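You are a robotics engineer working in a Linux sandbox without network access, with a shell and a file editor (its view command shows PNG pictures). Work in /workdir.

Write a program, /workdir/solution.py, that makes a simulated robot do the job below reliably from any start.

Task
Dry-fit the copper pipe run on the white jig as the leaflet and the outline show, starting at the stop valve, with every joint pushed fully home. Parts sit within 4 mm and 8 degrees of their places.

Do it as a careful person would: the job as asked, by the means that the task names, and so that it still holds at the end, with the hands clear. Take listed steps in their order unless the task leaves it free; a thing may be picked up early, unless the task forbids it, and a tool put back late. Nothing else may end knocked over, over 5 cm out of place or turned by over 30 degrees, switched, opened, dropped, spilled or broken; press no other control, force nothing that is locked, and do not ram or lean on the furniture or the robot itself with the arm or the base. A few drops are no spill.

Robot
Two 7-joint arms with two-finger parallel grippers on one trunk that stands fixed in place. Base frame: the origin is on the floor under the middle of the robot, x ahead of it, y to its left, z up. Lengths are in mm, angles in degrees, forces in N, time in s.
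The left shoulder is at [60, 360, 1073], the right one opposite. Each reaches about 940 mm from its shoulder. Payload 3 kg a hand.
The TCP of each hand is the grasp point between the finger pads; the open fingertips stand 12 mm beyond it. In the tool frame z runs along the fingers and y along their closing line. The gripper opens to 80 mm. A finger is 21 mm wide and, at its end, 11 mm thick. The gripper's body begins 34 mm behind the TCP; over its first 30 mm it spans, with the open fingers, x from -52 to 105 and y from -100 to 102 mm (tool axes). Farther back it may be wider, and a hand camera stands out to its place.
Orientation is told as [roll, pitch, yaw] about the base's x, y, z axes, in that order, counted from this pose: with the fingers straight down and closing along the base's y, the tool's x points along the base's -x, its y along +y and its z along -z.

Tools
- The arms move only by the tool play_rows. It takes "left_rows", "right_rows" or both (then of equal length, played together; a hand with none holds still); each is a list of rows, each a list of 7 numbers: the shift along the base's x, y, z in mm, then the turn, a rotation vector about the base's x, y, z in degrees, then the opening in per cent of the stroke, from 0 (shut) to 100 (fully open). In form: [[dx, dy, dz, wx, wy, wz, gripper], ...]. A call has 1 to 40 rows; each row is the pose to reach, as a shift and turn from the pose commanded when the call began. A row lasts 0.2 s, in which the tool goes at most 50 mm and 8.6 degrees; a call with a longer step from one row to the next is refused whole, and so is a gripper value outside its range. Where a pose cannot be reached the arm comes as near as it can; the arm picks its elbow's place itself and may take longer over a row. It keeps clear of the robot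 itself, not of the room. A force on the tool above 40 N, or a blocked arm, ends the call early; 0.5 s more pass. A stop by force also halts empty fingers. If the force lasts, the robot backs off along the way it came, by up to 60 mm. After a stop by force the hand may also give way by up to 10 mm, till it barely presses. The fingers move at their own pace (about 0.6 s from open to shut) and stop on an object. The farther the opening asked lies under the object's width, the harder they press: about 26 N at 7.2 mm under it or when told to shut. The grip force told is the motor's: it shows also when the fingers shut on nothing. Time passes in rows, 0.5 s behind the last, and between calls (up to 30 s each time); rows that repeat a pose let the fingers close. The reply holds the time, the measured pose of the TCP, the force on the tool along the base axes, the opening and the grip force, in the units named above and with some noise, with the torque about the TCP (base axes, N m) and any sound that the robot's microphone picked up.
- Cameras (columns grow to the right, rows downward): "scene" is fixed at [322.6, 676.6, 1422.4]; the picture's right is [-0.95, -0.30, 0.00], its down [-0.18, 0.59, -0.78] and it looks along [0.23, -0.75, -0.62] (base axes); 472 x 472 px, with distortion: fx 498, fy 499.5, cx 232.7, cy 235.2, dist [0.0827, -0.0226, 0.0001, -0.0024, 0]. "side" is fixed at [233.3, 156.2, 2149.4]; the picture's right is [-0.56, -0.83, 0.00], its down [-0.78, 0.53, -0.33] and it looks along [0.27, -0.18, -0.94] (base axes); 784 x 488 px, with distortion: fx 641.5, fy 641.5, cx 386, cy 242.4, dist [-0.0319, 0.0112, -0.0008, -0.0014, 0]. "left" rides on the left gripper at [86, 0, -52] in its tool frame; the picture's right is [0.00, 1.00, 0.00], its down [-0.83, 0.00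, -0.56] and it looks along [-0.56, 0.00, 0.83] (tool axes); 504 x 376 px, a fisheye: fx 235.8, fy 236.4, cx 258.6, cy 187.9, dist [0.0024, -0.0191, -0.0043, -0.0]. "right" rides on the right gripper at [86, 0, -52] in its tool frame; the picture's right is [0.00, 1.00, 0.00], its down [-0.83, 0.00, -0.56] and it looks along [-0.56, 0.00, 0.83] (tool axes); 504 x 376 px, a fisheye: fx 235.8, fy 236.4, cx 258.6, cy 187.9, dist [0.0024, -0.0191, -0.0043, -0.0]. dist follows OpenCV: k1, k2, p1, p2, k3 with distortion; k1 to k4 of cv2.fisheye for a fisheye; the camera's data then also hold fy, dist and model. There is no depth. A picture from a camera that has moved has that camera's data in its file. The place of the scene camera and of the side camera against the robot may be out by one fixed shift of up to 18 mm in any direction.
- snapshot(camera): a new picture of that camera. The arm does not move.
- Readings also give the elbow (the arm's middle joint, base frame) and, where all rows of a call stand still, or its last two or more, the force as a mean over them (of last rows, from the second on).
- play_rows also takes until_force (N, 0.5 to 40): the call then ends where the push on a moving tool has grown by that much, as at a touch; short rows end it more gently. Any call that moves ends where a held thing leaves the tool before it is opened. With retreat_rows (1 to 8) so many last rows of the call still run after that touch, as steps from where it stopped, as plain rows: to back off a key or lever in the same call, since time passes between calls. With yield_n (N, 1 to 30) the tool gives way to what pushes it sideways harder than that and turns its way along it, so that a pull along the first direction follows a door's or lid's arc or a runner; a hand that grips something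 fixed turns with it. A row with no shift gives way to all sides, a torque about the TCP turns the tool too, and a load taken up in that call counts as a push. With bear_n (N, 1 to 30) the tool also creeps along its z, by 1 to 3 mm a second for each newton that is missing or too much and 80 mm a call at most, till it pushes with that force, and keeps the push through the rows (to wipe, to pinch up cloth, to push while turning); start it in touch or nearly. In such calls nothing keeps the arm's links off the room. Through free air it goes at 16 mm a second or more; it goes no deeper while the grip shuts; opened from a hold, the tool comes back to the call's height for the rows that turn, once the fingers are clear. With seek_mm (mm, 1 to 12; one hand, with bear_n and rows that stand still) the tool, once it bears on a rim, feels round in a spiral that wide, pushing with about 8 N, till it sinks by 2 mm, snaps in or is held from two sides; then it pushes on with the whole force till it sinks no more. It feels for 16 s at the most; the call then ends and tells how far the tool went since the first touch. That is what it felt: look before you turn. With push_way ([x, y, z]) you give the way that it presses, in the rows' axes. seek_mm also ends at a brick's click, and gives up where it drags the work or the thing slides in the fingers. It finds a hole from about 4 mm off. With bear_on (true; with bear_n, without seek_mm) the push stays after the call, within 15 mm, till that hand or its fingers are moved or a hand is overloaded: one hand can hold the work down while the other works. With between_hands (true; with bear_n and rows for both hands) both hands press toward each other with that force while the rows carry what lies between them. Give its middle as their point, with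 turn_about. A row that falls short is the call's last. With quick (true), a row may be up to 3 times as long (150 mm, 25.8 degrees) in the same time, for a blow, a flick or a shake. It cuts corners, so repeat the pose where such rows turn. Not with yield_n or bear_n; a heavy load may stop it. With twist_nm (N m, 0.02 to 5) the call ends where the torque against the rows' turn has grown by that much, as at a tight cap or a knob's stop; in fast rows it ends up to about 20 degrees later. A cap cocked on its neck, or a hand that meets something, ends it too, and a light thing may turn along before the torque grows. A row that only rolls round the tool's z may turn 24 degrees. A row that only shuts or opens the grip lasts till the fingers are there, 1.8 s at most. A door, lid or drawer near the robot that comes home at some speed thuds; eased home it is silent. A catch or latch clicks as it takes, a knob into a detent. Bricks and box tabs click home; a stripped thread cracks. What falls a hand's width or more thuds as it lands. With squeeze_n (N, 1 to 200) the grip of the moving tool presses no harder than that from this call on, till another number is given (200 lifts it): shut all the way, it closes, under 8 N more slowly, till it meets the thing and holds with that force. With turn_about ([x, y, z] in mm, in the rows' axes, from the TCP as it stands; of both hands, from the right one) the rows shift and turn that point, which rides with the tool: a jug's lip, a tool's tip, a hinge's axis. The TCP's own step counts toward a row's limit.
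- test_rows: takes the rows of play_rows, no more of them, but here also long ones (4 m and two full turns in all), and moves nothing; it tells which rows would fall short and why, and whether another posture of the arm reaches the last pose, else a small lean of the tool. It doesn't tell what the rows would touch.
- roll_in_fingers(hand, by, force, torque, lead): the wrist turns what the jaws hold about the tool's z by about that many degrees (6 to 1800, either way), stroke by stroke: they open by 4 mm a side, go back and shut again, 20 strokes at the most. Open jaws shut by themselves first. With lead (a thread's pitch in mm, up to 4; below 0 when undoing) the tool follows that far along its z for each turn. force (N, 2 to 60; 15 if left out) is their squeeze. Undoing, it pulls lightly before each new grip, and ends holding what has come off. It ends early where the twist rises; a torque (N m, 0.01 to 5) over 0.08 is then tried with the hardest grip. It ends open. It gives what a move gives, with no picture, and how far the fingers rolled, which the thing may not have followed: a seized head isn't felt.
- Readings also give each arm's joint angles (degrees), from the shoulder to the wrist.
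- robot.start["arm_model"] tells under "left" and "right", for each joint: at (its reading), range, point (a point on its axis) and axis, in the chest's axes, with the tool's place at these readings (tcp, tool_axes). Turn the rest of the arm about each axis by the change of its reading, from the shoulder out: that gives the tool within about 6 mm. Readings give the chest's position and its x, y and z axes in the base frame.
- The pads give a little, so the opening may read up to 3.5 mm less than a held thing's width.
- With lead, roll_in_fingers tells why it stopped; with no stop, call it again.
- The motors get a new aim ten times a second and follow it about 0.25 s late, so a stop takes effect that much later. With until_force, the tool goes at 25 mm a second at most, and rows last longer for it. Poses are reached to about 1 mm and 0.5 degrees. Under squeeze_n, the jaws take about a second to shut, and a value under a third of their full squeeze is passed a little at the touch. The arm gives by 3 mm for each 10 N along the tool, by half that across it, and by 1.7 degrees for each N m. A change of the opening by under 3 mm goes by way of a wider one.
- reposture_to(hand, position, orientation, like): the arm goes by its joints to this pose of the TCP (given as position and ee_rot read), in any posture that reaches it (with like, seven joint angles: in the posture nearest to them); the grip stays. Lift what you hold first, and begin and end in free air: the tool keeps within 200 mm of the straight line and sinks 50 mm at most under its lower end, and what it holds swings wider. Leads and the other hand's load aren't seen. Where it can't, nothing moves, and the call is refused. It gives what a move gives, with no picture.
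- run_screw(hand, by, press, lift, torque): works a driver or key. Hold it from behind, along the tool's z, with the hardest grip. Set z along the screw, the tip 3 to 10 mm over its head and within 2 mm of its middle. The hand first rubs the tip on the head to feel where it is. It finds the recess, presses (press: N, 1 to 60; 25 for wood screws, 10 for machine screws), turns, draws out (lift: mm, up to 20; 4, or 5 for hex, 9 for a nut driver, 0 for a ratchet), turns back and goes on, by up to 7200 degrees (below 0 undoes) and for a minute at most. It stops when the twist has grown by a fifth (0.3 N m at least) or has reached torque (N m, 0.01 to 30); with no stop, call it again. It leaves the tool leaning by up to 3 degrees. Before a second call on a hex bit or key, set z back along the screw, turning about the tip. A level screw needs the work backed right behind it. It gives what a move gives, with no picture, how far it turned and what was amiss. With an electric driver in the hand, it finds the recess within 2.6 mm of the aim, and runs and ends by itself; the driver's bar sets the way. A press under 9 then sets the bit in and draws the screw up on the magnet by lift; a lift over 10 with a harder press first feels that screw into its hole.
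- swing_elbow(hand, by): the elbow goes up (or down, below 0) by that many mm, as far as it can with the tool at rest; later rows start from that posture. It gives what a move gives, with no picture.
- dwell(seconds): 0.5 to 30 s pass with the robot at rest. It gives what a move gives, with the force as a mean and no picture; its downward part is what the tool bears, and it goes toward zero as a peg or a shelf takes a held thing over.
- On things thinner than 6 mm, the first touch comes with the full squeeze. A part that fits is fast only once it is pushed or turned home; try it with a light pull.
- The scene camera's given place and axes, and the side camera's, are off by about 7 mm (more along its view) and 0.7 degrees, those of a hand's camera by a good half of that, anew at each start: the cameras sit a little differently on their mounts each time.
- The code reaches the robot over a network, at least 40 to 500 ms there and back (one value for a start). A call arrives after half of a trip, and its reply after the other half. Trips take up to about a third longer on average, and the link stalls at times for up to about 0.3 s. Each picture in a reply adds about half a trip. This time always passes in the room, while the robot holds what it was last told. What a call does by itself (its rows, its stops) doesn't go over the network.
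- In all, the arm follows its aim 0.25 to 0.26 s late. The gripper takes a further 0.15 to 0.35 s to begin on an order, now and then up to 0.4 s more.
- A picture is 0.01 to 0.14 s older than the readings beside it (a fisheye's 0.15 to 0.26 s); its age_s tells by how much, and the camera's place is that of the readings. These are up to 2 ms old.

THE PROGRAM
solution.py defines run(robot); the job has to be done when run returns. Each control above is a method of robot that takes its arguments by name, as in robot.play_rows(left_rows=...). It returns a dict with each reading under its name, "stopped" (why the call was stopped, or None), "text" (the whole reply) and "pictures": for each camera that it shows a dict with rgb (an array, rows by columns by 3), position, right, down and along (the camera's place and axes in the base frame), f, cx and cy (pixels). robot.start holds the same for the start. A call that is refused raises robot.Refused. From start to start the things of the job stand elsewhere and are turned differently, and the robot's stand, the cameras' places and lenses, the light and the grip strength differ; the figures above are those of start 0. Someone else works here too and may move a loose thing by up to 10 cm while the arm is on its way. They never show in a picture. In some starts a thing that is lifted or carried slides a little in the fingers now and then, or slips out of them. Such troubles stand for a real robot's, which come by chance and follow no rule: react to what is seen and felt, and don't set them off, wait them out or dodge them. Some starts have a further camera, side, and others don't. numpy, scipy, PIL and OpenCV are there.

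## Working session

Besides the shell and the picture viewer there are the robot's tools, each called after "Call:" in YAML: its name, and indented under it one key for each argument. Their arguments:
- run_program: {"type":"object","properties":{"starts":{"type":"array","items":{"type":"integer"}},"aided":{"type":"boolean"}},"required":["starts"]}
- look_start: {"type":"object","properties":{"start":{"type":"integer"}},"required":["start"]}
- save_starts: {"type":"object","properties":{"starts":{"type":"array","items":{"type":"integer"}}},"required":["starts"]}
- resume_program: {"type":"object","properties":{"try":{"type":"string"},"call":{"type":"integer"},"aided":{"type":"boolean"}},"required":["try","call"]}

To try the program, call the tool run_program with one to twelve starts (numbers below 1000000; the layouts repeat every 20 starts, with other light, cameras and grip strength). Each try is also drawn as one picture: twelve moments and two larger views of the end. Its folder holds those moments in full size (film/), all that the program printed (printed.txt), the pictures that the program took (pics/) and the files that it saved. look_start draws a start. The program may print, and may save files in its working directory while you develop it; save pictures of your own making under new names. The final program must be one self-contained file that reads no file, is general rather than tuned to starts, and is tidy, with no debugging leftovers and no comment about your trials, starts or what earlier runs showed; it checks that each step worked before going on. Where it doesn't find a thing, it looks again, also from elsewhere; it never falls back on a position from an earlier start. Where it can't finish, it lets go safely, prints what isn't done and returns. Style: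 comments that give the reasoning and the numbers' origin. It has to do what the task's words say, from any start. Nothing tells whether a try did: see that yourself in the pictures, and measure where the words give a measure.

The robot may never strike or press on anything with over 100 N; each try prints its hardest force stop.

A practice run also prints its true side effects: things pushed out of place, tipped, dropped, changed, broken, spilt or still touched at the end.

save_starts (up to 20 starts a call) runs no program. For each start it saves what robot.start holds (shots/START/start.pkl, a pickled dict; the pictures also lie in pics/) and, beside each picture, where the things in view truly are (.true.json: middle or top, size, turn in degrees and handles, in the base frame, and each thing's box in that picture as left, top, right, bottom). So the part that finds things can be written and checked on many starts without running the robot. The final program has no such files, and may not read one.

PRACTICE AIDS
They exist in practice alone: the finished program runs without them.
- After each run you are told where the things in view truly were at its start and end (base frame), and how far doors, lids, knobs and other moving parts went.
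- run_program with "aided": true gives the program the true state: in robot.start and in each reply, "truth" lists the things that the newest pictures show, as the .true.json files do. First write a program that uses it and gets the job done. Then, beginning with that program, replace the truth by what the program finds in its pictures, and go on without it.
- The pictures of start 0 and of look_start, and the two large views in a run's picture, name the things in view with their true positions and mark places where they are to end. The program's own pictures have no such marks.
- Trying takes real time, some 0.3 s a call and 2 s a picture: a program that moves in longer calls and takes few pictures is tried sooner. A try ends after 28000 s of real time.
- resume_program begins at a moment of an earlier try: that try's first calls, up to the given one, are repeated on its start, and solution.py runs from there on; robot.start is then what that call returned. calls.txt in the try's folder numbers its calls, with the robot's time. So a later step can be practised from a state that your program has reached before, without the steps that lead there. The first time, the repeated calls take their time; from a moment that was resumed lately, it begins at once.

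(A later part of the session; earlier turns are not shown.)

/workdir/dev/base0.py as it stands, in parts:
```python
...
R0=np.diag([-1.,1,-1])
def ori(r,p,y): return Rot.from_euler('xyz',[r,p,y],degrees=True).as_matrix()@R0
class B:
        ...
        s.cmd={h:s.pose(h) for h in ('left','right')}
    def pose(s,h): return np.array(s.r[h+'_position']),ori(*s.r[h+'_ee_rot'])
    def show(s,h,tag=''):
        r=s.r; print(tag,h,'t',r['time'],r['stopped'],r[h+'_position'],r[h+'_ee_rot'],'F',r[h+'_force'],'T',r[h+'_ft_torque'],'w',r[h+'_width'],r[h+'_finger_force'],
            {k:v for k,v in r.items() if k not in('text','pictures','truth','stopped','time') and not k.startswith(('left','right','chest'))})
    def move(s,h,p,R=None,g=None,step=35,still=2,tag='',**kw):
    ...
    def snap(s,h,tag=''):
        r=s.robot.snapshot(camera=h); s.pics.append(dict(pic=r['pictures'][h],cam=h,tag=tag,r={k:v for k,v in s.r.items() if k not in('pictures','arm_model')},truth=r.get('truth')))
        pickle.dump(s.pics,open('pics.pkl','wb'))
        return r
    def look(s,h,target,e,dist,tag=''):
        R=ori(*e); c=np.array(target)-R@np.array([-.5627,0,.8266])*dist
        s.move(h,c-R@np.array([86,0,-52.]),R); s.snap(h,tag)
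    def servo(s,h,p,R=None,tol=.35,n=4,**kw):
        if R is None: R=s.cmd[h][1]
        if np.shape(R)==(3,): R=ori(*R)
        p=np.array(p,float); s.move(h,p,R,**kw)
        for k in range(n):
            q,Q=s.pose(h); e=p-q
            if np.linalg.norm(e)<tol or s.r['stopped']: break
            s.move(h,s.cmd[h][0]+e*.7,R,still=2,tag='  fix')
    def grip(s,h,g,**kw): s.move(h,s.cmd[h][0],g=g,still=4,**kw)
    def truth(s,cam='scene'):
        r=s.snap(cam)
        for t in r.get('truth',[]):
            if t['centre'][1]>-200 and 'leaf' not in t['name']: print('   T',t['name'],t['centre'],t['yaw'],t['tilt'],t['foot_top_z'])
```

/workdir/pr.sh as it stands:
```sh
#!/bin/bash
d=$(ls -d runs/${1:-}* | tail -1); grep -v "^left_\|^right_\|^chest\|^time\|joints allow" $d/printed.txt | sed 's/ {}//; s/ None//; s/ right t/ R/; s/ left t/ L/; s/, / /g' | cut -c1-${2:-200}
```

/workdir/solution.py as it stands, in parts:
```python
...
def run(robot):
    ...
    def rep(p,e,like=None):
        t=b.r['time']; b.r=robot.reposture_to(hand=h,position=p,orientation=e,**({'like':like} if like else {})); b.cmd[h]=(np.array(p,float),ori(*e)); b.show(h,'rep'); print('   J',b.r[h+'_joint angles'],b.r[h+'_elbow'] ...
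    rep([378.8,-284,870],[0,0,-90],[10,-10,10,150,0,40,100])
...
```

```bash
cd /workdir; ./pr.sh 008 900 | grep -v "fix\|medium copper" | sed "s/{'stops.*//; s/: the force on the tool changed by[^[]*/ /; s/ w 2.*//" | cut -c1-210 | head -42; python3 -c "
from PIL import Image
import pickle
P=pickle.load(open('runs/008_start10/pics.pkl','rb'))
P=[p for p in P if p['cam']=='right']
M=Image.new('RGB',(420*4,330*2))
for k,p in enumerate(P[:7]+P[-1:]):
    im=Image.fromarray(p['pic']['rgb']).rotate(180).crop((141,15,351,180)).resize((420,330),Image.BICUBIC); M.paste(im,((k%4)*420,(k//4)*330))
M.save('v/a.png')"
```

```text
rep R 82.0 [378.7 -283.8 870.3] [0.2 0.3 -90.1] F [0.2 -0.2 -0.4] T [0.03 0.0 0.01] w 35.7 0.0 
   J [-8.1 -13.0 25.6 169.0 14.9 23.2 93.2] [67.1 -322.9 1397.8] 3.7
[ 378.8 -284.   870. ] R 84.0 [378.9 -283.7 870.3] [-0.3 0.0 -90.0] F [0.6 0.4 -0.7] T [-0.02 -0.04 -0.01] w 43.8 0.1 
[ 378.8 -284.   795. ] R 85.5 [378.5 -285.1 795.0] [-0.1 0.1 -90.0] F [0.1 0.4 0.9] T [0.01 0.0 0.01] w 43.8 0.2 
[ 378.8 -284.   770. ] R 87.9 [378.3 -285.5 769.4] [-0.1 0.1 -90.0] F [1.0 0.1 0.2] T [0.02 0.02 -0.02] w 43.8 0.0 
[ 379.3 -282.9  770.8] R 92.1 [379.1 -283.6 770.6] [-0.1 0.1 -90.0] F [-0.3 0.8 0.1] T [0.01 -0.02 0.0]
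[ 378.8 -284.   870. ] R 93.8 [380.5 -285.4 870.1] [-0.1 0.2 -90.1] F [0.5 0.0 -0.4] T [0.01 -0.05 0.0]
rep R 98.0 [512.6 12.4 869.2] [0.0 -0.1 89.8] F [0.0 -0.7 -1.9] T [-0.05 -0.02 -0.03]
   J [28.0 23.4 11.5 119.6 -7.4 37.5 -45.3] [231.5 -250.1 1330.0] 4.2
[512.3  11.8 776.3] R 99.5 [512.4 11.6 776.2] [0.0 0.0 89.7] F [-0.3 -1.7 -0.8] T [-0.05 -0.03 0.01]
touch[512.3  11.8 763.3] R 101.7 stopped in row 8 (right hand) [513.0 11.6 773.4] [-0.1 -0.1 89.7] F [-0.4 0.4 -0.6] T [-0.02 0.0 -0.01]
[512.3  11.8 768.6] R 102.9 [512.8 11.7 768.6] [0.0 -0.1 89.8] F [-0.1 -2.5 -0.7] T [0.01 0.01 0.02]
   T beaded copper tee [505.0 41.0 767.0] 87.0 0 [752.0 782.0]
TRY(0 0)[512.4  24.1 768. ] R 108.9 stopped in row 4 (right hand) [512.4 11.7 768.6] [0.0 -0.1 89.8] F [0.6 -1.1 -0.2] T [-0.01 -0.02 0.02]
   T beaded copper tee [505.0 41.0 767.0] 87.0 0 [752.0 781.0]
TRY(0 1)[512.3  23.9 769.9] R 113.6 stopped in row 4 (right hand) [512.7 12.0 769.0] [0.0 -0.1 90.2] F [-0.8 -1.0 -0.6] T [-0.04 0.03 0.01]
   T beaded copper tee [505.0 41.0 767.0] 87.0 0 [752.0 782.0]
TRY(0 1.5)[513.1  23.9 769.5] R 119.6 stopped in row 3 (right hand) [512.2 11.9 769.9] [0.0 -0.1 90.2] F [0.6 -1.8 -0.5] T [0.0 0.01 0.03]
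   T beaded copper tee [504.0 41.0 768.0] 88.0 0 [753.0 783.0]
TRY(0 2.2)[512.9  24.1 770.5] R 124.4 stopped in row 4 (right hand) [512.7 12.1 770.6] [0.0 -0.1 90.2] F [0.1 -1.4 -0.1] T [0.02 0.01 0.03]
   T beaded copper tee [505.0 41.0 769.0] 88.0 0 [754.0 784.0]
TRY(0 3)[512.3  23.8 771.7] R 130.4 stopped in row 4 (right hand) [512.9 12.3 771.2] [0.0 -0.1 90.2] F [0.4 -2.3 -0.7] T [-0.02 0.0 -0.02]
   T beaded copper tee [505.0 41.0 770.0] 88.0 1 [755.0 785.0]
TRY(1 0)[513.6  23.4 768.2] R 136.4 stopped in row 4 (right hand) [513.4 12.2 768.6] [0.0 -0.1 90.2] F [-0.1 -1.2 -0.4] T [0.0 0.02 0.02]
   T beaded copper tee [505.0 41.0 767.0] 88.0 1 [752.0 782.0]
TRY(2 0)[514.9  24.1 767.8] R 142.4 stopped in row 4 (right hand) [513.8 12.1 768.6] [0.0 0.0 90.2] F [0.0 -0.9 1.3] T [-0.03 -0.01 0.05]
   T beaded copper tee [506.0 41.0 767.0] 88.0 1 [752.0 782.0]
TRY(3 0)[515.5  23.7 768.1] R 148.5 stopped in row 4 (right hand) [515.8 11.9 768.5] [0.0 0.0 90.1] F [0.3 -0.4 0.9] T [0.0 0.06 0.01]
   T beaded copper tee [507.0 41.0 767.0] 88.0 1 [752.0 782.0]
TRY(0 0)[511.9  23.2 768.4] R 154.4 stopped in row 4 (right hand) [511.6 12.1 768.5] [0.0 -0.1 90.2] F [0.2 -1.5 3.8] T [-0.02 -0.04 0.05]
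   T beaded copper tee [503.0 41.0 767.0] 88.0 1 [752.0 782.0]
TRY(-1 0)[511.3  23.4 768. ] R 160.6 stopped in row 4 (right hand) [511.1 12.1 768.6] [0.0 0.0 90.2] F [-0.8 -1.5 4.4] T [-0.02 0.03 0.02]
   T beaded copper tee [503.0 41.0 767.0] 88.0 1 [752.0 782.0]
TRY(-2 0)[509.2  23.4 767.9] R 167.8 [509.9 23.1 768.5] [-0.1 0.0 90.1] F [0.3 -1.8 4.5] T [-0.06 -0.01 -0.01]
   T beaded copper tee [502.0 52.0 767.0] 88.0 1 [752.0 782.0]
TRY(-3 0)[509.5  22.2 768. ] R 175.7 [510.6 21.3 768.5] [-0.1 0.0 90.1] F [-0.5 -1.8 4.6] T [-0.09 -0.01 -0.05]
   T beaded copper tee [502.0 50.0 767.0] 88.0 1 [752.0 782.0]
[512.3  11.8 768.3] R 178.7 [511.5 13.4 768.4] [0.0 0.0 90.2] F [-1.4 -0.9 2.0] T [-0.03 0.01 0.06]
home[513.1  40.  768.1] R 182.6 stopped in row 5 (right hand) [512.5 14.7 768.5] [-0.1 0.1 90.5] F [-1.5 -2.2 3.1] T [-0.01 -0.03 0.04]
   T beaded copper tee [504.0 43.0 767.0] 89.0 0 [752.0 781.0]
[512.5  14.7 768.5] R 183.8 [512.5 14.7 768.5] [-0.1 0.1 90.4] F [-2.9 -0.7 5.2] T [-0.01 0.0 0.17]
[512.5  14.7 768.5] R 186.2 [512.4 14.7 768.5] [-0.1 0.1 90.4] F [-0.1 -0.2 1.0] T [0.04 0.0 -0.03] w 43.4 0.0 
```

View /workdir/v/a.png

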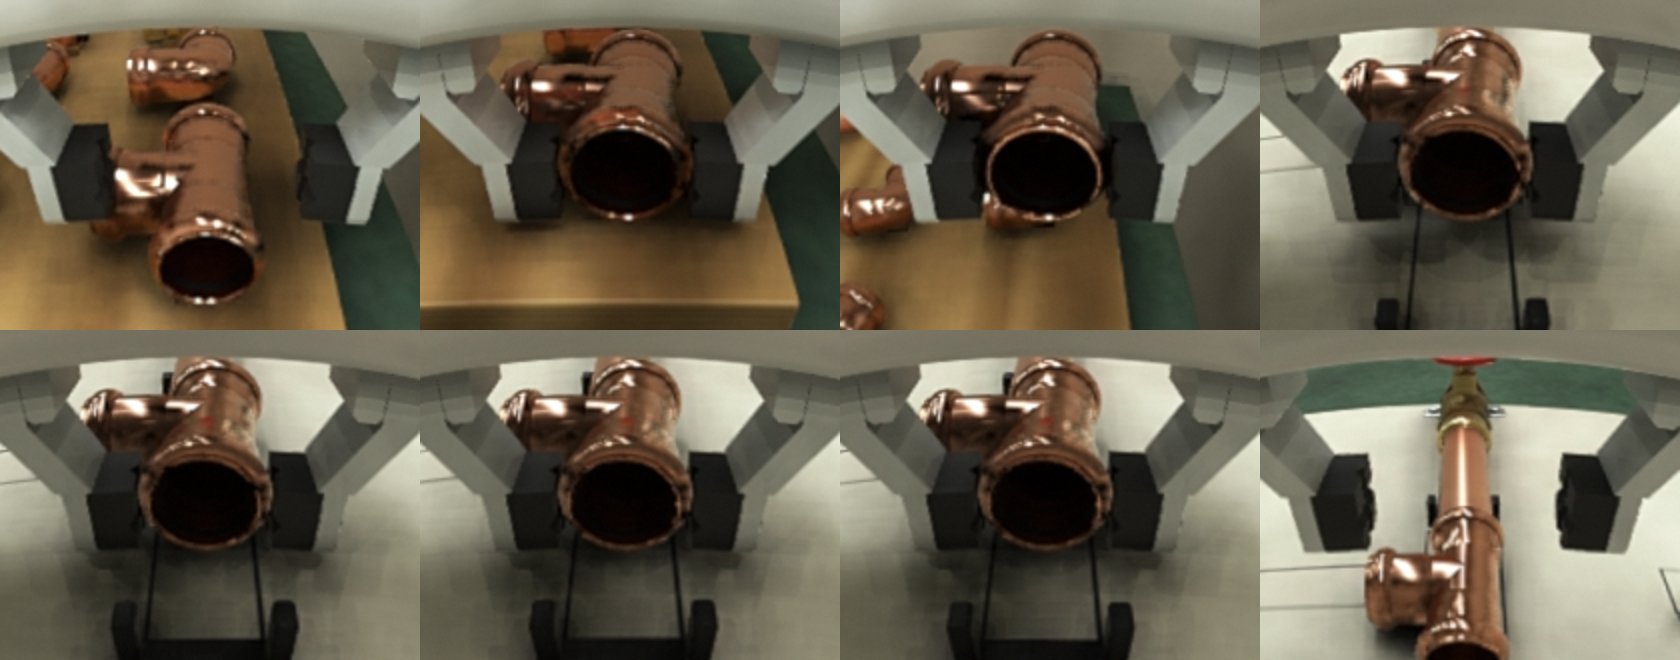

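```bash
cd /workdir; grep -n "passed its limit" runs/008_start10/printed.txt | cut -c1-330; grep -n -B2 "passed its limit" runs/008_start10/printed.txt | cut -c1-130; tail -3 runs/008_start10/calls.txt; cat > dev/e5.py <<'E'
def run(robot):
    b=B(robot); h='right'; J=np.array([512.3,60.8,752]); b.ymin=-330
    def seek(p,way,mm=3,n=8,tag=''):
        t=b.r['time']; b.r=robot.play_rows(right_rows=[[0,0,0,0,0,0,b.g[h]]]*2,bear_n=n,seek_mm=mm,push_way=way); b.cmd[h]=b.pose(h); b.show(h,'SEEK'+tag); print('   dt',b.r['time']-t)
    b.servo(h,[513,14,769.8],[0,0,90],n=1); b.grip(h,0); b.truth(h); p=b.pose(h)[0]
    for d in ([2,0,0.5],[-2,0,1.5]):
        b.move(h,p+[0,-5,0],step=2,tag='fix'); b.move(h,p+[0,-5,0]+d,step=2,tag='fix'); b.move(h,p+[0,-2.5,0]+d,step=2)
        seek(p,[0,1,0]); b.truth(h)
        q=b.pose(h)[0]; b.move(h,[q[0],p[1]-5,q[2]],step=3,tag='fix')
    for d in ([2,0,0],[-2,0,0]):
        b.move(h,p+[0,-5,0],step=2,tag='fix'); b.move(h,p+[0,-5,0]+d,step=2,tag='fix'); b.move(h,p+[0,-2.5,0]+d,step=2)
        rows=[[0,0,0,0,0,0,0]]*4+[[-d[0]*k/10,0,0,0,0,0,0] for k in range(1,21)]
        b.r=robot.play_rows(right_rows=rows,bear_n=4,push_way=[0,1,0]); b.cmd[h]=b.pose(h); b.show(h,'BEAR'); b.truth(h)
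        q=b.pose(h)[0]; b.move(h,[q[0],p[1]-5,q[2]],step=3,tag='fix')
    b.move(h,p+[0,-5,0],step=2,tag='fix'); b.move(h,p+[0,-2.5,0],step=2); seek(p,[0,1,0]); b.grip(h,55); b.move(h,b.cmd[h][0]+[0,0,80]); b.truth(h)
    # medium pipe into the tee
    b.move(h,[540,-276,850],[0,0,0],g=48)
    b.servo(h,[540,-276,790],n=1); b.servo(h,[540,-276,768.4],n=1); b.grip(h,0); zg=b.pose(h)[0]
    b.move(h,[540,-276,850]); z=766.5+zg[2]-765; y0=J[1]-33-90-2
    b.move(h,[J[0],y0,850],[0,0,90]); b.servo(h,[J[0],y0,z+8],n=1); b.truth(h)
    for e in ([0,0,91.2],[-1.2,0,90],[1.2,0,89]):
        b.servo(h,[J[0],y0,z+.3],e,n=1,tag='fix'); b.truth(h); seek(p,[0,1,0]); b.truth(h)
        q=b.pose(h)[0]; b.move(h,[q[0],y0,q[2]],step=3,tag='fix')
E
cat dev/base0.py dev/e5.py > solution.py
```

```text
141 186.2 s play_rows
142 187.6 s play_rows
143 187.6 s snapshot
```

Call:
resume_program:
  try: "runs/008_start10"
  call: 142
  aided: true

```text
start 10: the program ran to its end; ended at 385 s after 63 calls; force stops 0; side effects: cr pipe2 is still touched; picture: runs/009_start10/film.png
truly, at the start (base frame, mm): medium copper pipe middle [582.0, -426.0, 765.0], turned -90.0 degrees; beaded copper tee middle [485.0, -304.0, 769.0], turned -108.0 degrees; medium copper pipe middle [582.0, -276.0, 765.0], turned -90.0 degrees; beaded copper tee middle [388.0, -309.0, 769.0], turned -90.0 degrees; short copper pipe middle [583.0, -576.0, 765.0], turned -90.0 degrees; beaded copper elbow middle [471.0, -408.0, 769.0], turned -90.0 degrees; long copper pipe middle [583.0, -526.0, 765.0], turned -90.0 degrees; copper stop end middle [470.0, -493.0, 769.0], turned -90.0 degrees; short copper pipe middle [582.0, -326.0, 765.0], turned -90.0 degrees; beaded copper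 elbow middle [388.0, -408.0, 769.0], turned -90.0 degrees; long copper pipe middle [582.0, -376.0, 765.0], turned -90.0 degrees; copper stop end middle [470.0, -559.0, 769.0], turned -90.0 degrees; short copper pipe middle [582.0, -476.0, 765.0], turned -90.0 degrees; brass tap adaptor middle [396.0, -493.0, 768.0], turned -90.0 degrees; thread cap middle [390.0, -559.0, 767.0], turned -90.0 degrees; copper kit board middle [494.0, -426.0, 750.0], turned -90.0 degrees
truly, at the end (base frame, mm): medium copper pipe middle [512.0, 122.0, 766.0], turned 0.0 degrees; beaded copper tee middle [485.0, -304.0, 769.0], turned -108.0 degrees; medium copper pipe middle [511.0, -22.0, 768.0], turned -1.0 degrees; beaded copper tee middle [383.0, -153.0, 767.0], turned 167.0 degrees; short copper pipe middle [583.0, -576.0, 765.0], turned -90.0 degrees; beaded copper elbow middle [471.0, -408.0, 769.0], turned -90.0 degrees; long copper pipe middle [583.0, -526.0, 765.0], turned -90.0 degrees; copper stop end middle [470.0, -493.0, 769.0], turned -90.0 degrees; short copper pipe middle [582.0, -326.0, 765.0], turned -90.0 degrees; beaded copper elbow middle [388.0, -408.0, 769.0], turned -90.0 degrees; long copper pipe middle [582.0, -376.0, 765.0], turned -90.0 degrees; copper stop end middle [470.0, -559.0, 769.0], turned -90.0 degrees; short copper pipe middle [583.0, -477.0, 765.0], turned -89.0 degrees; brass tap adaptor middle [396.0, -493.0, 768.0], turned -90.0 degrees; thread cap middle [390.0, -559.0, 767.0], turned -90.0 degrees; pipe run leaflet middle [770.0, -53.0, 873.0], turned -90.0 degrees
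12.0, 122.0, 766.0] 0.0 90 [752.0, 781.0]
   T medium copper pipe [513.0, -22.0, 766.0] 0.0 88 [754.0, 779.0]
   T beaded copper tee [383.0, -153.0, 767.0] 167.0 1 [752.0, 782.0]
SEEK right t 366.9 stopped in row 2 (right hand): it sank and bears again, or is held from two sides; the commanded pose is now the measured one [513.7, -15.2, 780.9] [-1.8, 4.8, 89.5] F [0.5, 0.6, -0.1] T [-0.01, -0.01, 0.01] w 20.5 38.2 {'the right tool went since the first touch': [1.1, 21.1, 10.0], 'stops so far': '2, the hardest at 44 N', 'stopped in row 2 (right hand)': 'it sank and bears again, or is held from two sides; the commanded pose is now the measured one'}
   dt 15.199999999999989
   T medium copper pipe [512.0, 122.0, 766.0] 0.0 90 [752.0, 781.0]
   T medium copper pipe [514.0, 26.0, 773.0] 0.0 84 [756.0, 789.0]
   T beaded copper tee [383.0, -153.0, 767.0] 167.0 1 [752.0, 782.0]
fix[513.7 -64.2 780.9] right t 371.3 None [514.1, -63.6, 781.1] [-1.8, 4.8, 89.6] F [-0.4, -0.2, -1.3] T [-0.02, 0.02, -0.01] w 20.5 38.1 {'stops so far': '2, the hardest at 44 N'}
fix[512.3 -64.2 770.7] right t 372.5 None [512.3, -64.5, 771.3] [1.0, -0.1, 89.2] F [-1.9, -0.9, 0.3] T [0.01, 0.01, 0.1] w 20.5 37.6 {'stops so far': '2, the hardest at 44 N'}
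  fix[512.3 -64.  770.3] right t 373.6 None [512.3, -64.5, 771.2] [1.0, -0.1, 89.2] F [-2.0, -1.3, 0.4] T [-0.01, 0.01, 0.1] w 20.5 37.8 {'stops so far': '2, the hardest at 44 N'}
   T medium copper pipe [512.0, 122.0, 766.0] 0.0 90 [752.0, 781.0]
   T medium copper pipe [513.0, -23.0, 766.0] -1.0 89 [755.0, 778.0]
   T beaded copper tee [383.0, -153.0, 767.0] 167.0 1 [752.0, 782.0]
SEEK right t 382.1 stopped in row 2 (right hand): it sank and bears again, or is held from two sides; the commanded pose is now the measured one [510.6, -36.8, 772.5] [0.7, -0.2, 88.5] F [0.6, -0.4, 0.2] T [-0.05, 0.02, -0.02] w 20.5 37.9 {'the right tool went since the first touch': [-2.3, -0.2, 1.6], 'stops so far': '2, the hardest at 44 N', 'stopped in row 2 (right hand)': 'it sank and bears again, or is held from two sides; the commanded pose is now the measured one'}
   dt 8.5
   T medium copper pipe [512.0, 122.0, 766.0] 0.0 90 [752.0, 781.0]
   T medium copper pipe [511.0, 5.0, 768.0] -1.0 89 [756.0, 779.0]
   T beaded copper tee [383.0, -153.0, 767.0] 167.0 1 [752.0, 782.0]
fix[510.6 -64.2 772.5] right t 385.2 None [509.7, -64.1, 772.7] [0.7, -0.2, 88.5] F [0.2, -0.3, 0.7] T [-0.01, -0.01, -0.01] w 20.5 37.9 {'stops so far': '2, the hardest at 44 N'}
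```

```bash
cd /workdir; ./pr.sh 009 900 | grep -v "^ *fix\|512.0 122.0" | sed "s/'stops so far[^}]*//; s/: the commanded pose[^[]*/ /; s/; the commanded pose[^[]*/ /; s/ T \[[^]]*\]//; s/the right tool went since the first touch/went/" | cut -c1-230 | head -40
```

```text
[513.   14.  769.8] R 195.4 [514.8 13.9 769.1] [0.2 0.1 90.1] F [0.2 -0.2 -0.4] w 43.7 0.0 {}
[511.7  14.1 770.3] R 198.5 [513.4 14.3 769.0] [0.2 0.1 90.1] F [0.1 0.0 0.4] w 0.1 25.6 {}
   T medium copper pipe [511.0 122.0 766.0] -1.0 90 [755.0 777.0]
   T beaded copper tee [383.0 -153.0 767.0] 167.0 1 [752.0 782.0]
[515.4  11.8 769.5] R 202.8 [517.0 12.4 769.0] [0.2 0.1 90.1] F [-0.3 -0.1 0.5] w 0.1 26.1 {}
SEEK R 223.2 [518.2 62.9 767.3] [1.2 0.2 89.8] F [0.6 -6.6 0.4] w 0.1 25.8 {'went': [0.0 -0.3 -2.4] }
   dt 20.399999999999977
   T beaded copper tee [383.0 -153.0 767.0] 167.0 1 [752.0 782.0]
[511.4  11.8 770.5] R 232.1 [510.6 15.0 771.9] [0.1 0.1 89.8] F [-0.3 0.1 -0.1] w 0.1 26.6 {}
SEEK R 252.2 [511.5 62.9 768.9] [0.4 0.1 89.9] F [-0.5 -6.8 -0.9] w 0.1 26.4 {'went': [0.3 0.0 -3.0] }
   dt 20.099999999999994
   T beaded copper tee [383.0 -153.0 767.0] 167.0 1 [752.0 782.0]
[515.4  11.8 769. ] R 260.5 [515.4 14.6 769.8] [0.4 0.0 89.9] F [-0.1 -0.2 0.2] w 0.1 26.2 {}
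BEAR R 265.8 [511.5 51.7 769.8] [0.4 0.0 89.9] F [0.5 -0.7 0.3] w 0.1 26.6 {}
   T beaded copper tee [383.0 -153.0 767.0] 167.0 1 [752.0 782.0]
[511.4  11.8 769. ] R 273.7 [511.6 12.1 769.2] [0.4 0.0 89.9] F [0.0 0.9 -0.8] w 0.1 26.4 {}
BEAR R 279.1 [515.7 49.4 768.4] [0.4 0.0 89.9] F [0.5 0.2 -0.7] w 0.1 26.5 {}
   T beaded copper tee [383.0 -153.0 767.0] 167.0 1 [752.0 782.0]
[513.4  11.8 769. ] R 285.6 [513.4 11.4 769.8] [0.4 0.0 89.9] F [0.3 -0.1 0.1] w 0.1 26.1 {}
SEEK R 305.9 [515.2 63.0 767.1] [0.6 0.2 89.7] F [-1.0 -7.8 2.0] w 0.1 26.4 {'went': [1.2 -0.1 -2.7] }
   dt 20.299999999999955
[515.2  63.  767.1] R 308.5 [515.2 63.2 767.1] [0.5 0.0 89.8] F [-0.1 0.6 -0.1] w 43.9 0.0 {}
[515.2  63.  847.1] R 310.1 [513.9 66.6 847.9] [-0.2 0.2 89.8] F [0.7 -0.9 0.8] w 43.9 0.0 {}
   T medium copper pipe [511.0 122.0 766.0] -1.0 90 [752.0 781.0]
   T beaded copper tee [383.0 -153.0 767.0] 167.0 1 [752.0 782.0]
[ 540 -276  850] R 313.5 [539.1 -274.1 850.9] [-0.7 -0.1 0.0] F [1.1 0.1 0.0] w 37.8 0.1 {}
[ 540. -276.  790.] R 314.8 [539.7 -272.5 791.3] [-0.7 -0.1 0.1] F [-0.4 -1.3 0.4] w 37.8 0.0 {}
[ 540.  -276.   768.4] R 317.1 [539.5 -273.5 768.7] [-0.7 -0.1 0.1] F [0.5 -0.4 0.3] w 37.8 0.0 {}
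[ 540.4 -277.8  768.2] R 320.3 [540.4 -275.2 768.9] [-0.7 -0.1 0.1] F [0.0 0.3 0.0] w 20.5 38.5 {}
[ 540 -276  850] R 321.8 [538.7 -271.7 849.7] [-0.7 0.0 0.1] F [0.8 0.0 -1.0] w 20.5 38.3 {}
[512.3 -64.2 850. ] R 325.2 [513.2 -61.6 850.4] [-0.7 0.0 89.8] F [0.3 -1.0 -0.5] w 20.5 38.0 {}
[512.3 -64.2 778.4] R 326.7 [511.0 -61.4 779.6] [-0.7 0.0 90.3] F [0.2 0.4 -0.4] w 20.5 38.2 {}
   T medium copper pipe [511.0 122.0 766.0] -1.0 90 [752.0 781.0]
   T medium copper pipe [512.0 -22.0 772.0] 0.0 87 [759.0 785.0]
   T beaded copper tee [383.0 -153.0 767.0] 167.0 1 [752.0 782.0]
   T medium copper pipe [511.0 122.0 766.0] -1.0 90 [752.0 781.0]
   T medium copper pipe [511.0 -21.0 766.0] 1.0 88 [753.0 779.0]
   T beaded copper tee [383.0 -153.0 767.0] 167.0 1 [752.0 782.0]
SEEK R 345.0 stopped in row 2 (right hand): it sank and bears again or is held from two sides [514.4 -15.5 780.4] [-2.2 4.2 90.7] F [0.1 -0.2 -0.5] w 20.5 38.5 {'went': [2.9 21.2 9.0] }
   dt 14.800000000000011
```

```bash
cd /workdir; head -3 runs/009_start10/calls.txt; sed -n '44,50p;56,60p;140,146p' runs/009_start10/calls.txt | tr '\n' ';'; echo; sed -n '44,50p;56,60p' runs/008_start10/calls.txt | tr '\n' ';'; echo; grep -n -o "stops so far': '[^']*" runs/008_start10/printed.txt | uniq -f3 | head; grep -n "2, the hardest" runs/008_start10/printed.txt | head -1 | cut -c1-400; ls runs/009_start10/film
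```

```text
1 3.8 s play_rows
2 5.9 s play_rows
3 7.2 s play_rows
44 76.8 s play_rows;45 78.3 s play_rows;46 82.0 s reposture_to;47 84.0 s play_rows;48 85.5 s play_rows;49 86.7 s play_rows;50 86.7 s snapshot;56 93.7 s play_rows;57 93.8 s snapshot;58 98.2 s reposture_to;59 99.8 s play_rows;60 99.8 s snapshot;140 189.9 s play_rows;141 192.7 s play_rows;142 194.0 s play_rows;143 195.4 s play_rows;144 196.5 s play_rows;145 198.5 s play_rows;146 198.5 s snapshot;
44 76.8 s play_rows;45 78.3 s play_rows;46 82.0 s reposture_to;47 84.0 s play_rows;48 85.5 s play_rows;49 86.7 s play_rows;50 86.7 s snapshot;56 93.8 s play_rows;57 93.8 s snapshot;58 98.0 s reposture_to;59 99.5 s play_rows;60 99.5 s snapshot;
1:stops so far': '2, the hardest at 44 N
1:rep right t 82.0 None [378.7, -283.8, 870.3] [0.2, 0.3, -90.1] F [0.2, -0.2, -0.4] T [0.03, 0.0, 0.01] w 35.7 0.0 {'stops so far': '2, the hardest at 44 N'}
00_77s.png
01_88s.png
02_106s.png
03_119s.png
04_133s.png
05_148s.png
06_174s.png
07_194s.png
08_252s.png
09_283s.png
10_345s.png
11_385s.png
```

View /workdir/runs/009_start10/film.png

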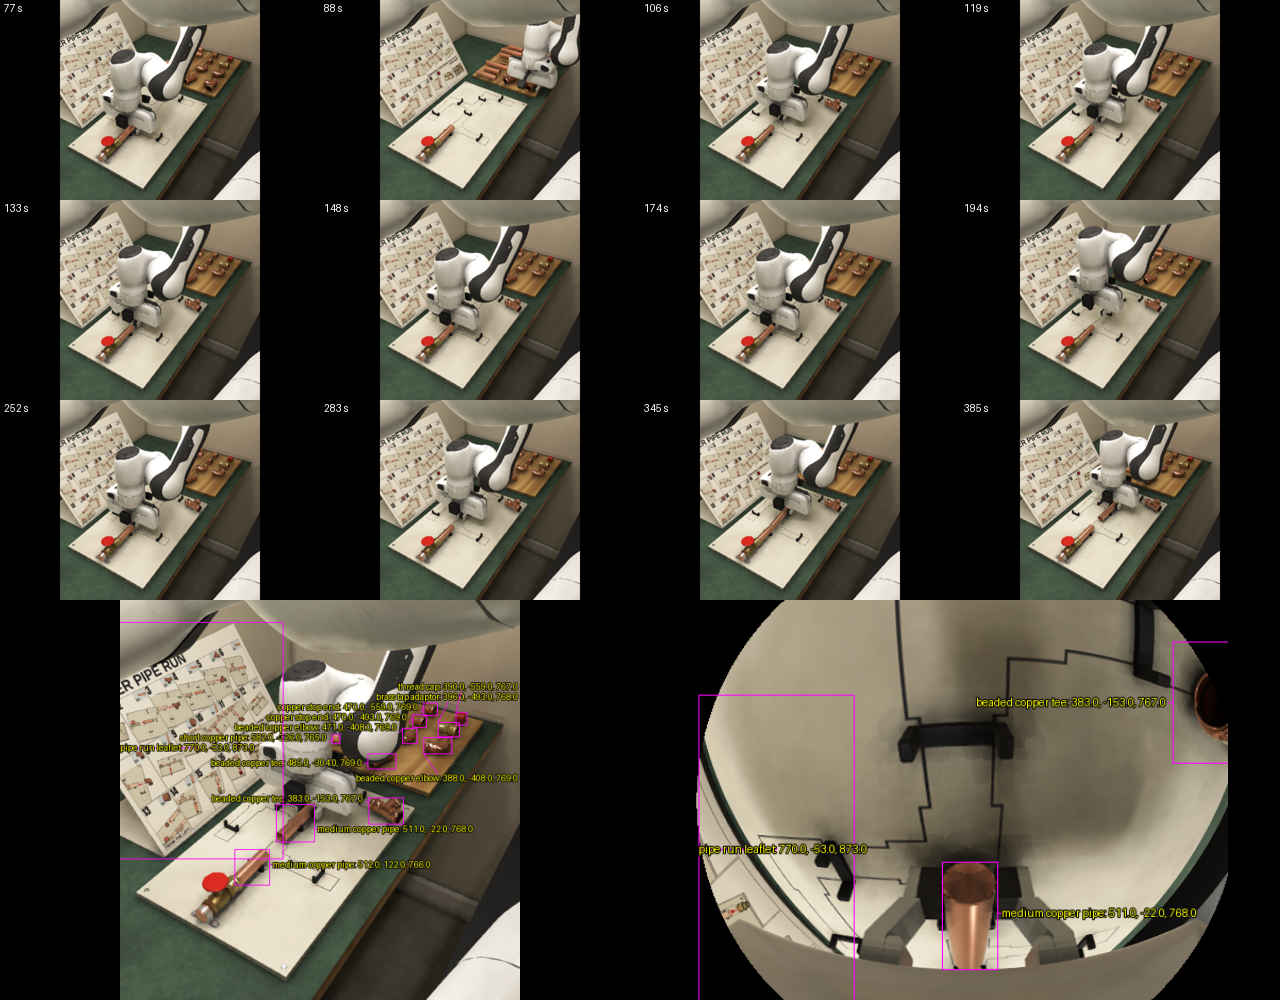

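```bash
cd /workdir; cat > dev/e6.py <<'E'
def run(robot):
    b=B(robot)
    quiet=b.show
    def rep(h,p,e,like=None):
        b.r=robot.reposture_to(hand=h,position=p,orientation=e,**({'like':like} if like else {})); b.cmd[h]=(np.array(p,float),ori(*e))
    def probe(h,p,e,d,like,n=110):
        b.show=lambda *a:None
        rep(h,p,e,like); r=b.move(h,np.array(p)+np.array(d)*n,step=n/38,still=0,until_force=6)
        R=ori(*r[h+'_ee_rot']); u=R.T@d; extra={k:v for k,v in r.items() if 'lean' in k}
        print('PROBE',h,e,r[h+'_position'],'dir',u.round(2),(r['stopped'] or '')[28:60],extra,r[h+'_joint angles'])
        b.move(h,p)
    def E(R): return [float(v) for v in Rot.from_matrix(R@R0.T).as_euler('xyz',degrees=True)]
    def tilt(yaw,ax,a): return E(Rot.from_euler(ax,a,degrees=True).as_matrix()@ori(0,0,yaw))
    b.g['right']=50;b.g['left']=50
    h='right'; b.move(h,[560,-330,950],[0,0,0])
    for yaw,a,y in ((0,0,-390),(0,-15,-400),(-90,0,-430),(-90,-10,-430),(-90,-20,-430),(-60,-15,-410),(-45,0,-400)):
        probe(h,[560,y,900],tilt(yaw,'x',a),[0,-1,0],[-15,10,20,130,-5,45,-yaw],n=95)
    rep(h,[450,-300,1050],[0,0,0],[0,-20,10,150,0,50,0])
    h='left'; b.move(h,[600,480,1000],[0,0,0])
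    for ax,a in (('y',0),('y',-20),('y',-30),('y',-45),('y',30),('y',45),('y',60),('x',15),('x',25),('x',40),('x',-25),('x',-40)):
        probe(h,[620,480,840],tilt(0,ax,a),[0,0,-1],[-10,20,0,125,0,40,10],n=100)
    b.show=quiet
    rep('left',[560,100,950],[0,0,0],[25,10,0,125,0,45,25])
    rep('right',[520,-170,930],tilt(90,'x',40)); b.snap('right')
    rep('left',[560,100,950],[0,0,-90]); b.snap('right')
    rep('left',[560,100,950],[0,0,-180]); b.snap('right')
    rep('right',[450,-300,1050],[0,0,0],[0,-20,10,150,0,50,0])
    rep('left',[560,130,950],[0,0,0],[25,10,0,125,0,45,25])
    b.show=lambda *a:None
    for t,e,d in [([650,130,752],[0,25,0],230),([650,130,752],[0,0,0],260),([650,130,752],[0,15,-45],240),([650,130,752],[0,15,-90],240),([650,130,752],[0,15,-135],240),([650,130,752],[0,15,-45],300),([620,130,752],[0,15,40],240),([620,130,752],[0,15,80],240),([650,100,752],[-25,10,0],240),([650,130,752],[20,10,0],240)]:
        b.look('left',t,e,d,'cal0'); b.r=robot.dwell(seconds=1.5); b.snap('left','cal1')
E
cat dev/base0.py dev/e6.py > solution.py
```

```text
(no output)
```

Call:
run_program:
  starts: [0]

```text
start 0: the program crashed; ended at 179 s after 55 calls; force stops 1, the hardest at 40 N; side effects: none; picture: runs/010_start0/film.png
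truly, at the start (base frame, mm): medium copper pipe middle [726.0, -328.0, 765.0], turned -90.0 degrees; beaded copper tee middle [615.0, -210.0, 769.0], turned -90.0 degrees; medium copper pipe middle [726.0, -178.0, 765.0], turned -90.0 degrees; beaded copper tee middle [510.0, -200.0, 769.0], turned -90.0 degrees; short copper pipe middle [726.0, -478.0, 765.0], turned -90.0 degrees; beaded copper elbow middle [615.0, -309.0, 769.0], turned -90.0 degrees; long copper pipe middle [726.0, -428.0, 765.0], turned -90.0 degrees; copper stop end middle [614.0, -394.0, 769.0], turned -90.0 degrees; short copper pipe middle [726.0, -228.0, 765.0], turned -90.0 degrees; beaded copper elbow middle [532.0, -309.0, 769.0], turned -90.0 degrees; long copper pipe middle [726.0, -278.0, 765.0], turned -90.0 degrees; copper stop end middle [613.0, -460.0, 769.0], turned -90.0 degrees; short copper pipe middle [726.0, -378.0, 765.0], turned -90.0 degrees; brass tap adaptor middle [539.0, -394.0, 768.0], turned -90.0 degrees; thread cap middle [533.0, -460.0, 767.0], turned -90.0 degrees; copper kit board middle [638.0, -328.0, 750.0], turned -90.0 degrees
truly, at the end (base frame, mm): medium copper pipe middle [726.0, -328.0, 765.0], turned -90.0 degrees; beaded copper tee middle [615.0, -210.0, 769.0], turned -90.0 degrees; medium copper pipe middle [726.0, -178.0, 765.0], turned -90.0 degrees; beaded copper tee middle [510.0, -200.0, 769.0], turned -90.0 degrees; short copper pipe middle [726.0, -478.0, 765.0], turned -90.0 degrees; beaded copper elbow middle [615.0, -309.0, 769.0], turned -90.0 degrees; long copper pipe middle [726.0, -428.0, 765.0], turned -90.0 degrees; copper stop end middle [614.0, -394.0, 769.0], turned -90.0 degrees; short copper pipe middle [726.0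, -228.0, 765.0], turned -90.0 degrees; beaded copper elbow middle [532.0, -309.0, 769.0], turned -90.0 degrees; long copper pipe middle [726.0, -278.0, 765.0], turned -90.0 degrees; copper stop end middle [613.0, -460.0, 769.0], turned -90.0 degrees; short copper pipe middle [726.0, -378.0, 765.0], turned -90.0 degrees; brass tap adaptor middle [539.0, -394.0, 768.0], turned -90.0 degrees; thread cap middle [533.0, -460.0, 767.0], turned -90.0 degrees; copper kit board middle [638.0, -328.0, 750.0], turned -90.0 degrees
force on the tool passed  {} [-26.0, 38.1, 6.7, 127.6, -36.3, -4.9, 15.5]
PROBE left [0.0, -29.999999999999993, 0.0] [619.7, 479.8, 755.8] dir [ 0.5  -0.    0.87] ): the force on the tool changed {} [-24.0, 40.3, 7.3, 132.8, -13.6, -21.7, -5.9]
PROBE left [0.0, -45.00000000000001, 0.0] [620.4, 480.2, 772.2] dir [ 0.7  -0.    0.71] ): the force on the tool changed {} [-91.5, 81.9, 62.8, 124.8, -145.4, 32.3, 66.5]
PROBE left [0.0, 30.000000000000018, 0.0] [620.5, 478.9, 755.8] dir [-0.5   0.    0.87] ): the force on the tool changed {} [-6.2, 48.3, -5.0, 92.4, -1.6, 69.1, -9.5]
PROBE left [0.0, 45.00000000000003, 0.0] [620.7, 480.9, 755.8] dir [-0.71 -0.    0.71] ): the force on the tool changed {} [-2.2, 60.4, -10.6, 72.3, 1.3, 92.2, -11.6]
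PROBE left [0.0, 59.999999999999986, 0.0] [620.3, 480.3, 762.3] dir [-0.86  0.    0.5 ] ): the force on the tool changed {} [-4.7, 80.0, -10.1, 38.2, -0.5, 121.1, -12.2]
PROBE left [14.999999999999998, 0.0, 0.0] [620.5, 480.2, 759.8] dir [-0.   -0.26  0.97] ): the force on the tool changed {} [6.1, 36.9, -16.1, 120.9, -14.1, 22.3, 6.2]
PROBE left [25.0, 0.0, 0.0] [619.8, 479.7, 764.1] dir [-0.   -0.42  0.91] ): the force on the tool changed {} [15.3, 38.3, -23.8, 120.6, -26.1, 24.2, 20.4]
PROBE left [40.0, 0.0, 0.0] [620.5, 479.8, 778.2] dir [ 0.   -0.64  0.77] ): the force on the tool changed {} [27.8, 41.5, -33.3, 119.2, -38.2, 30.9, 35.6]
Traceback (most recent call last):
  File "solution.py", line 65, in run
    probe(h,[620,480,840],tilt(0,ax,a),[0,0,-1],[-10,20,0,125,0,40,10],n=100)
    ~~~~~^^^^^^^^^^^^^^^^^^^^^^^^^^^^^^^^^^^^^^^^^^^^^^^^^^^^^^^^^^^^^^^^^^^^
  File "solution.py", line 52, in probe
    rep(h,p,e,like); r=b.move(h,np.array(p)+np.array(d)*n,step=n/38,still=0,until_force=6)
    ~~~^^^^^^^^^^^^
  File "solution.py", line 49, in rep
    b.r=robot.reposture_to(hand=h,position=p,orientation=e,**({'like':like} if like else {})); b.cmd[h]=(np.array(p,float),ori(*e))
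        ~~~~~~~~~~~~~~~~~~^^^^^^^^^^^^^^^^^^^^^^^^^^^^^^^^^^^^^^^^^^^^^^^^^^^^^^^^^^^^^^^^^^^
Refused: it found no way there; nothing moved
```

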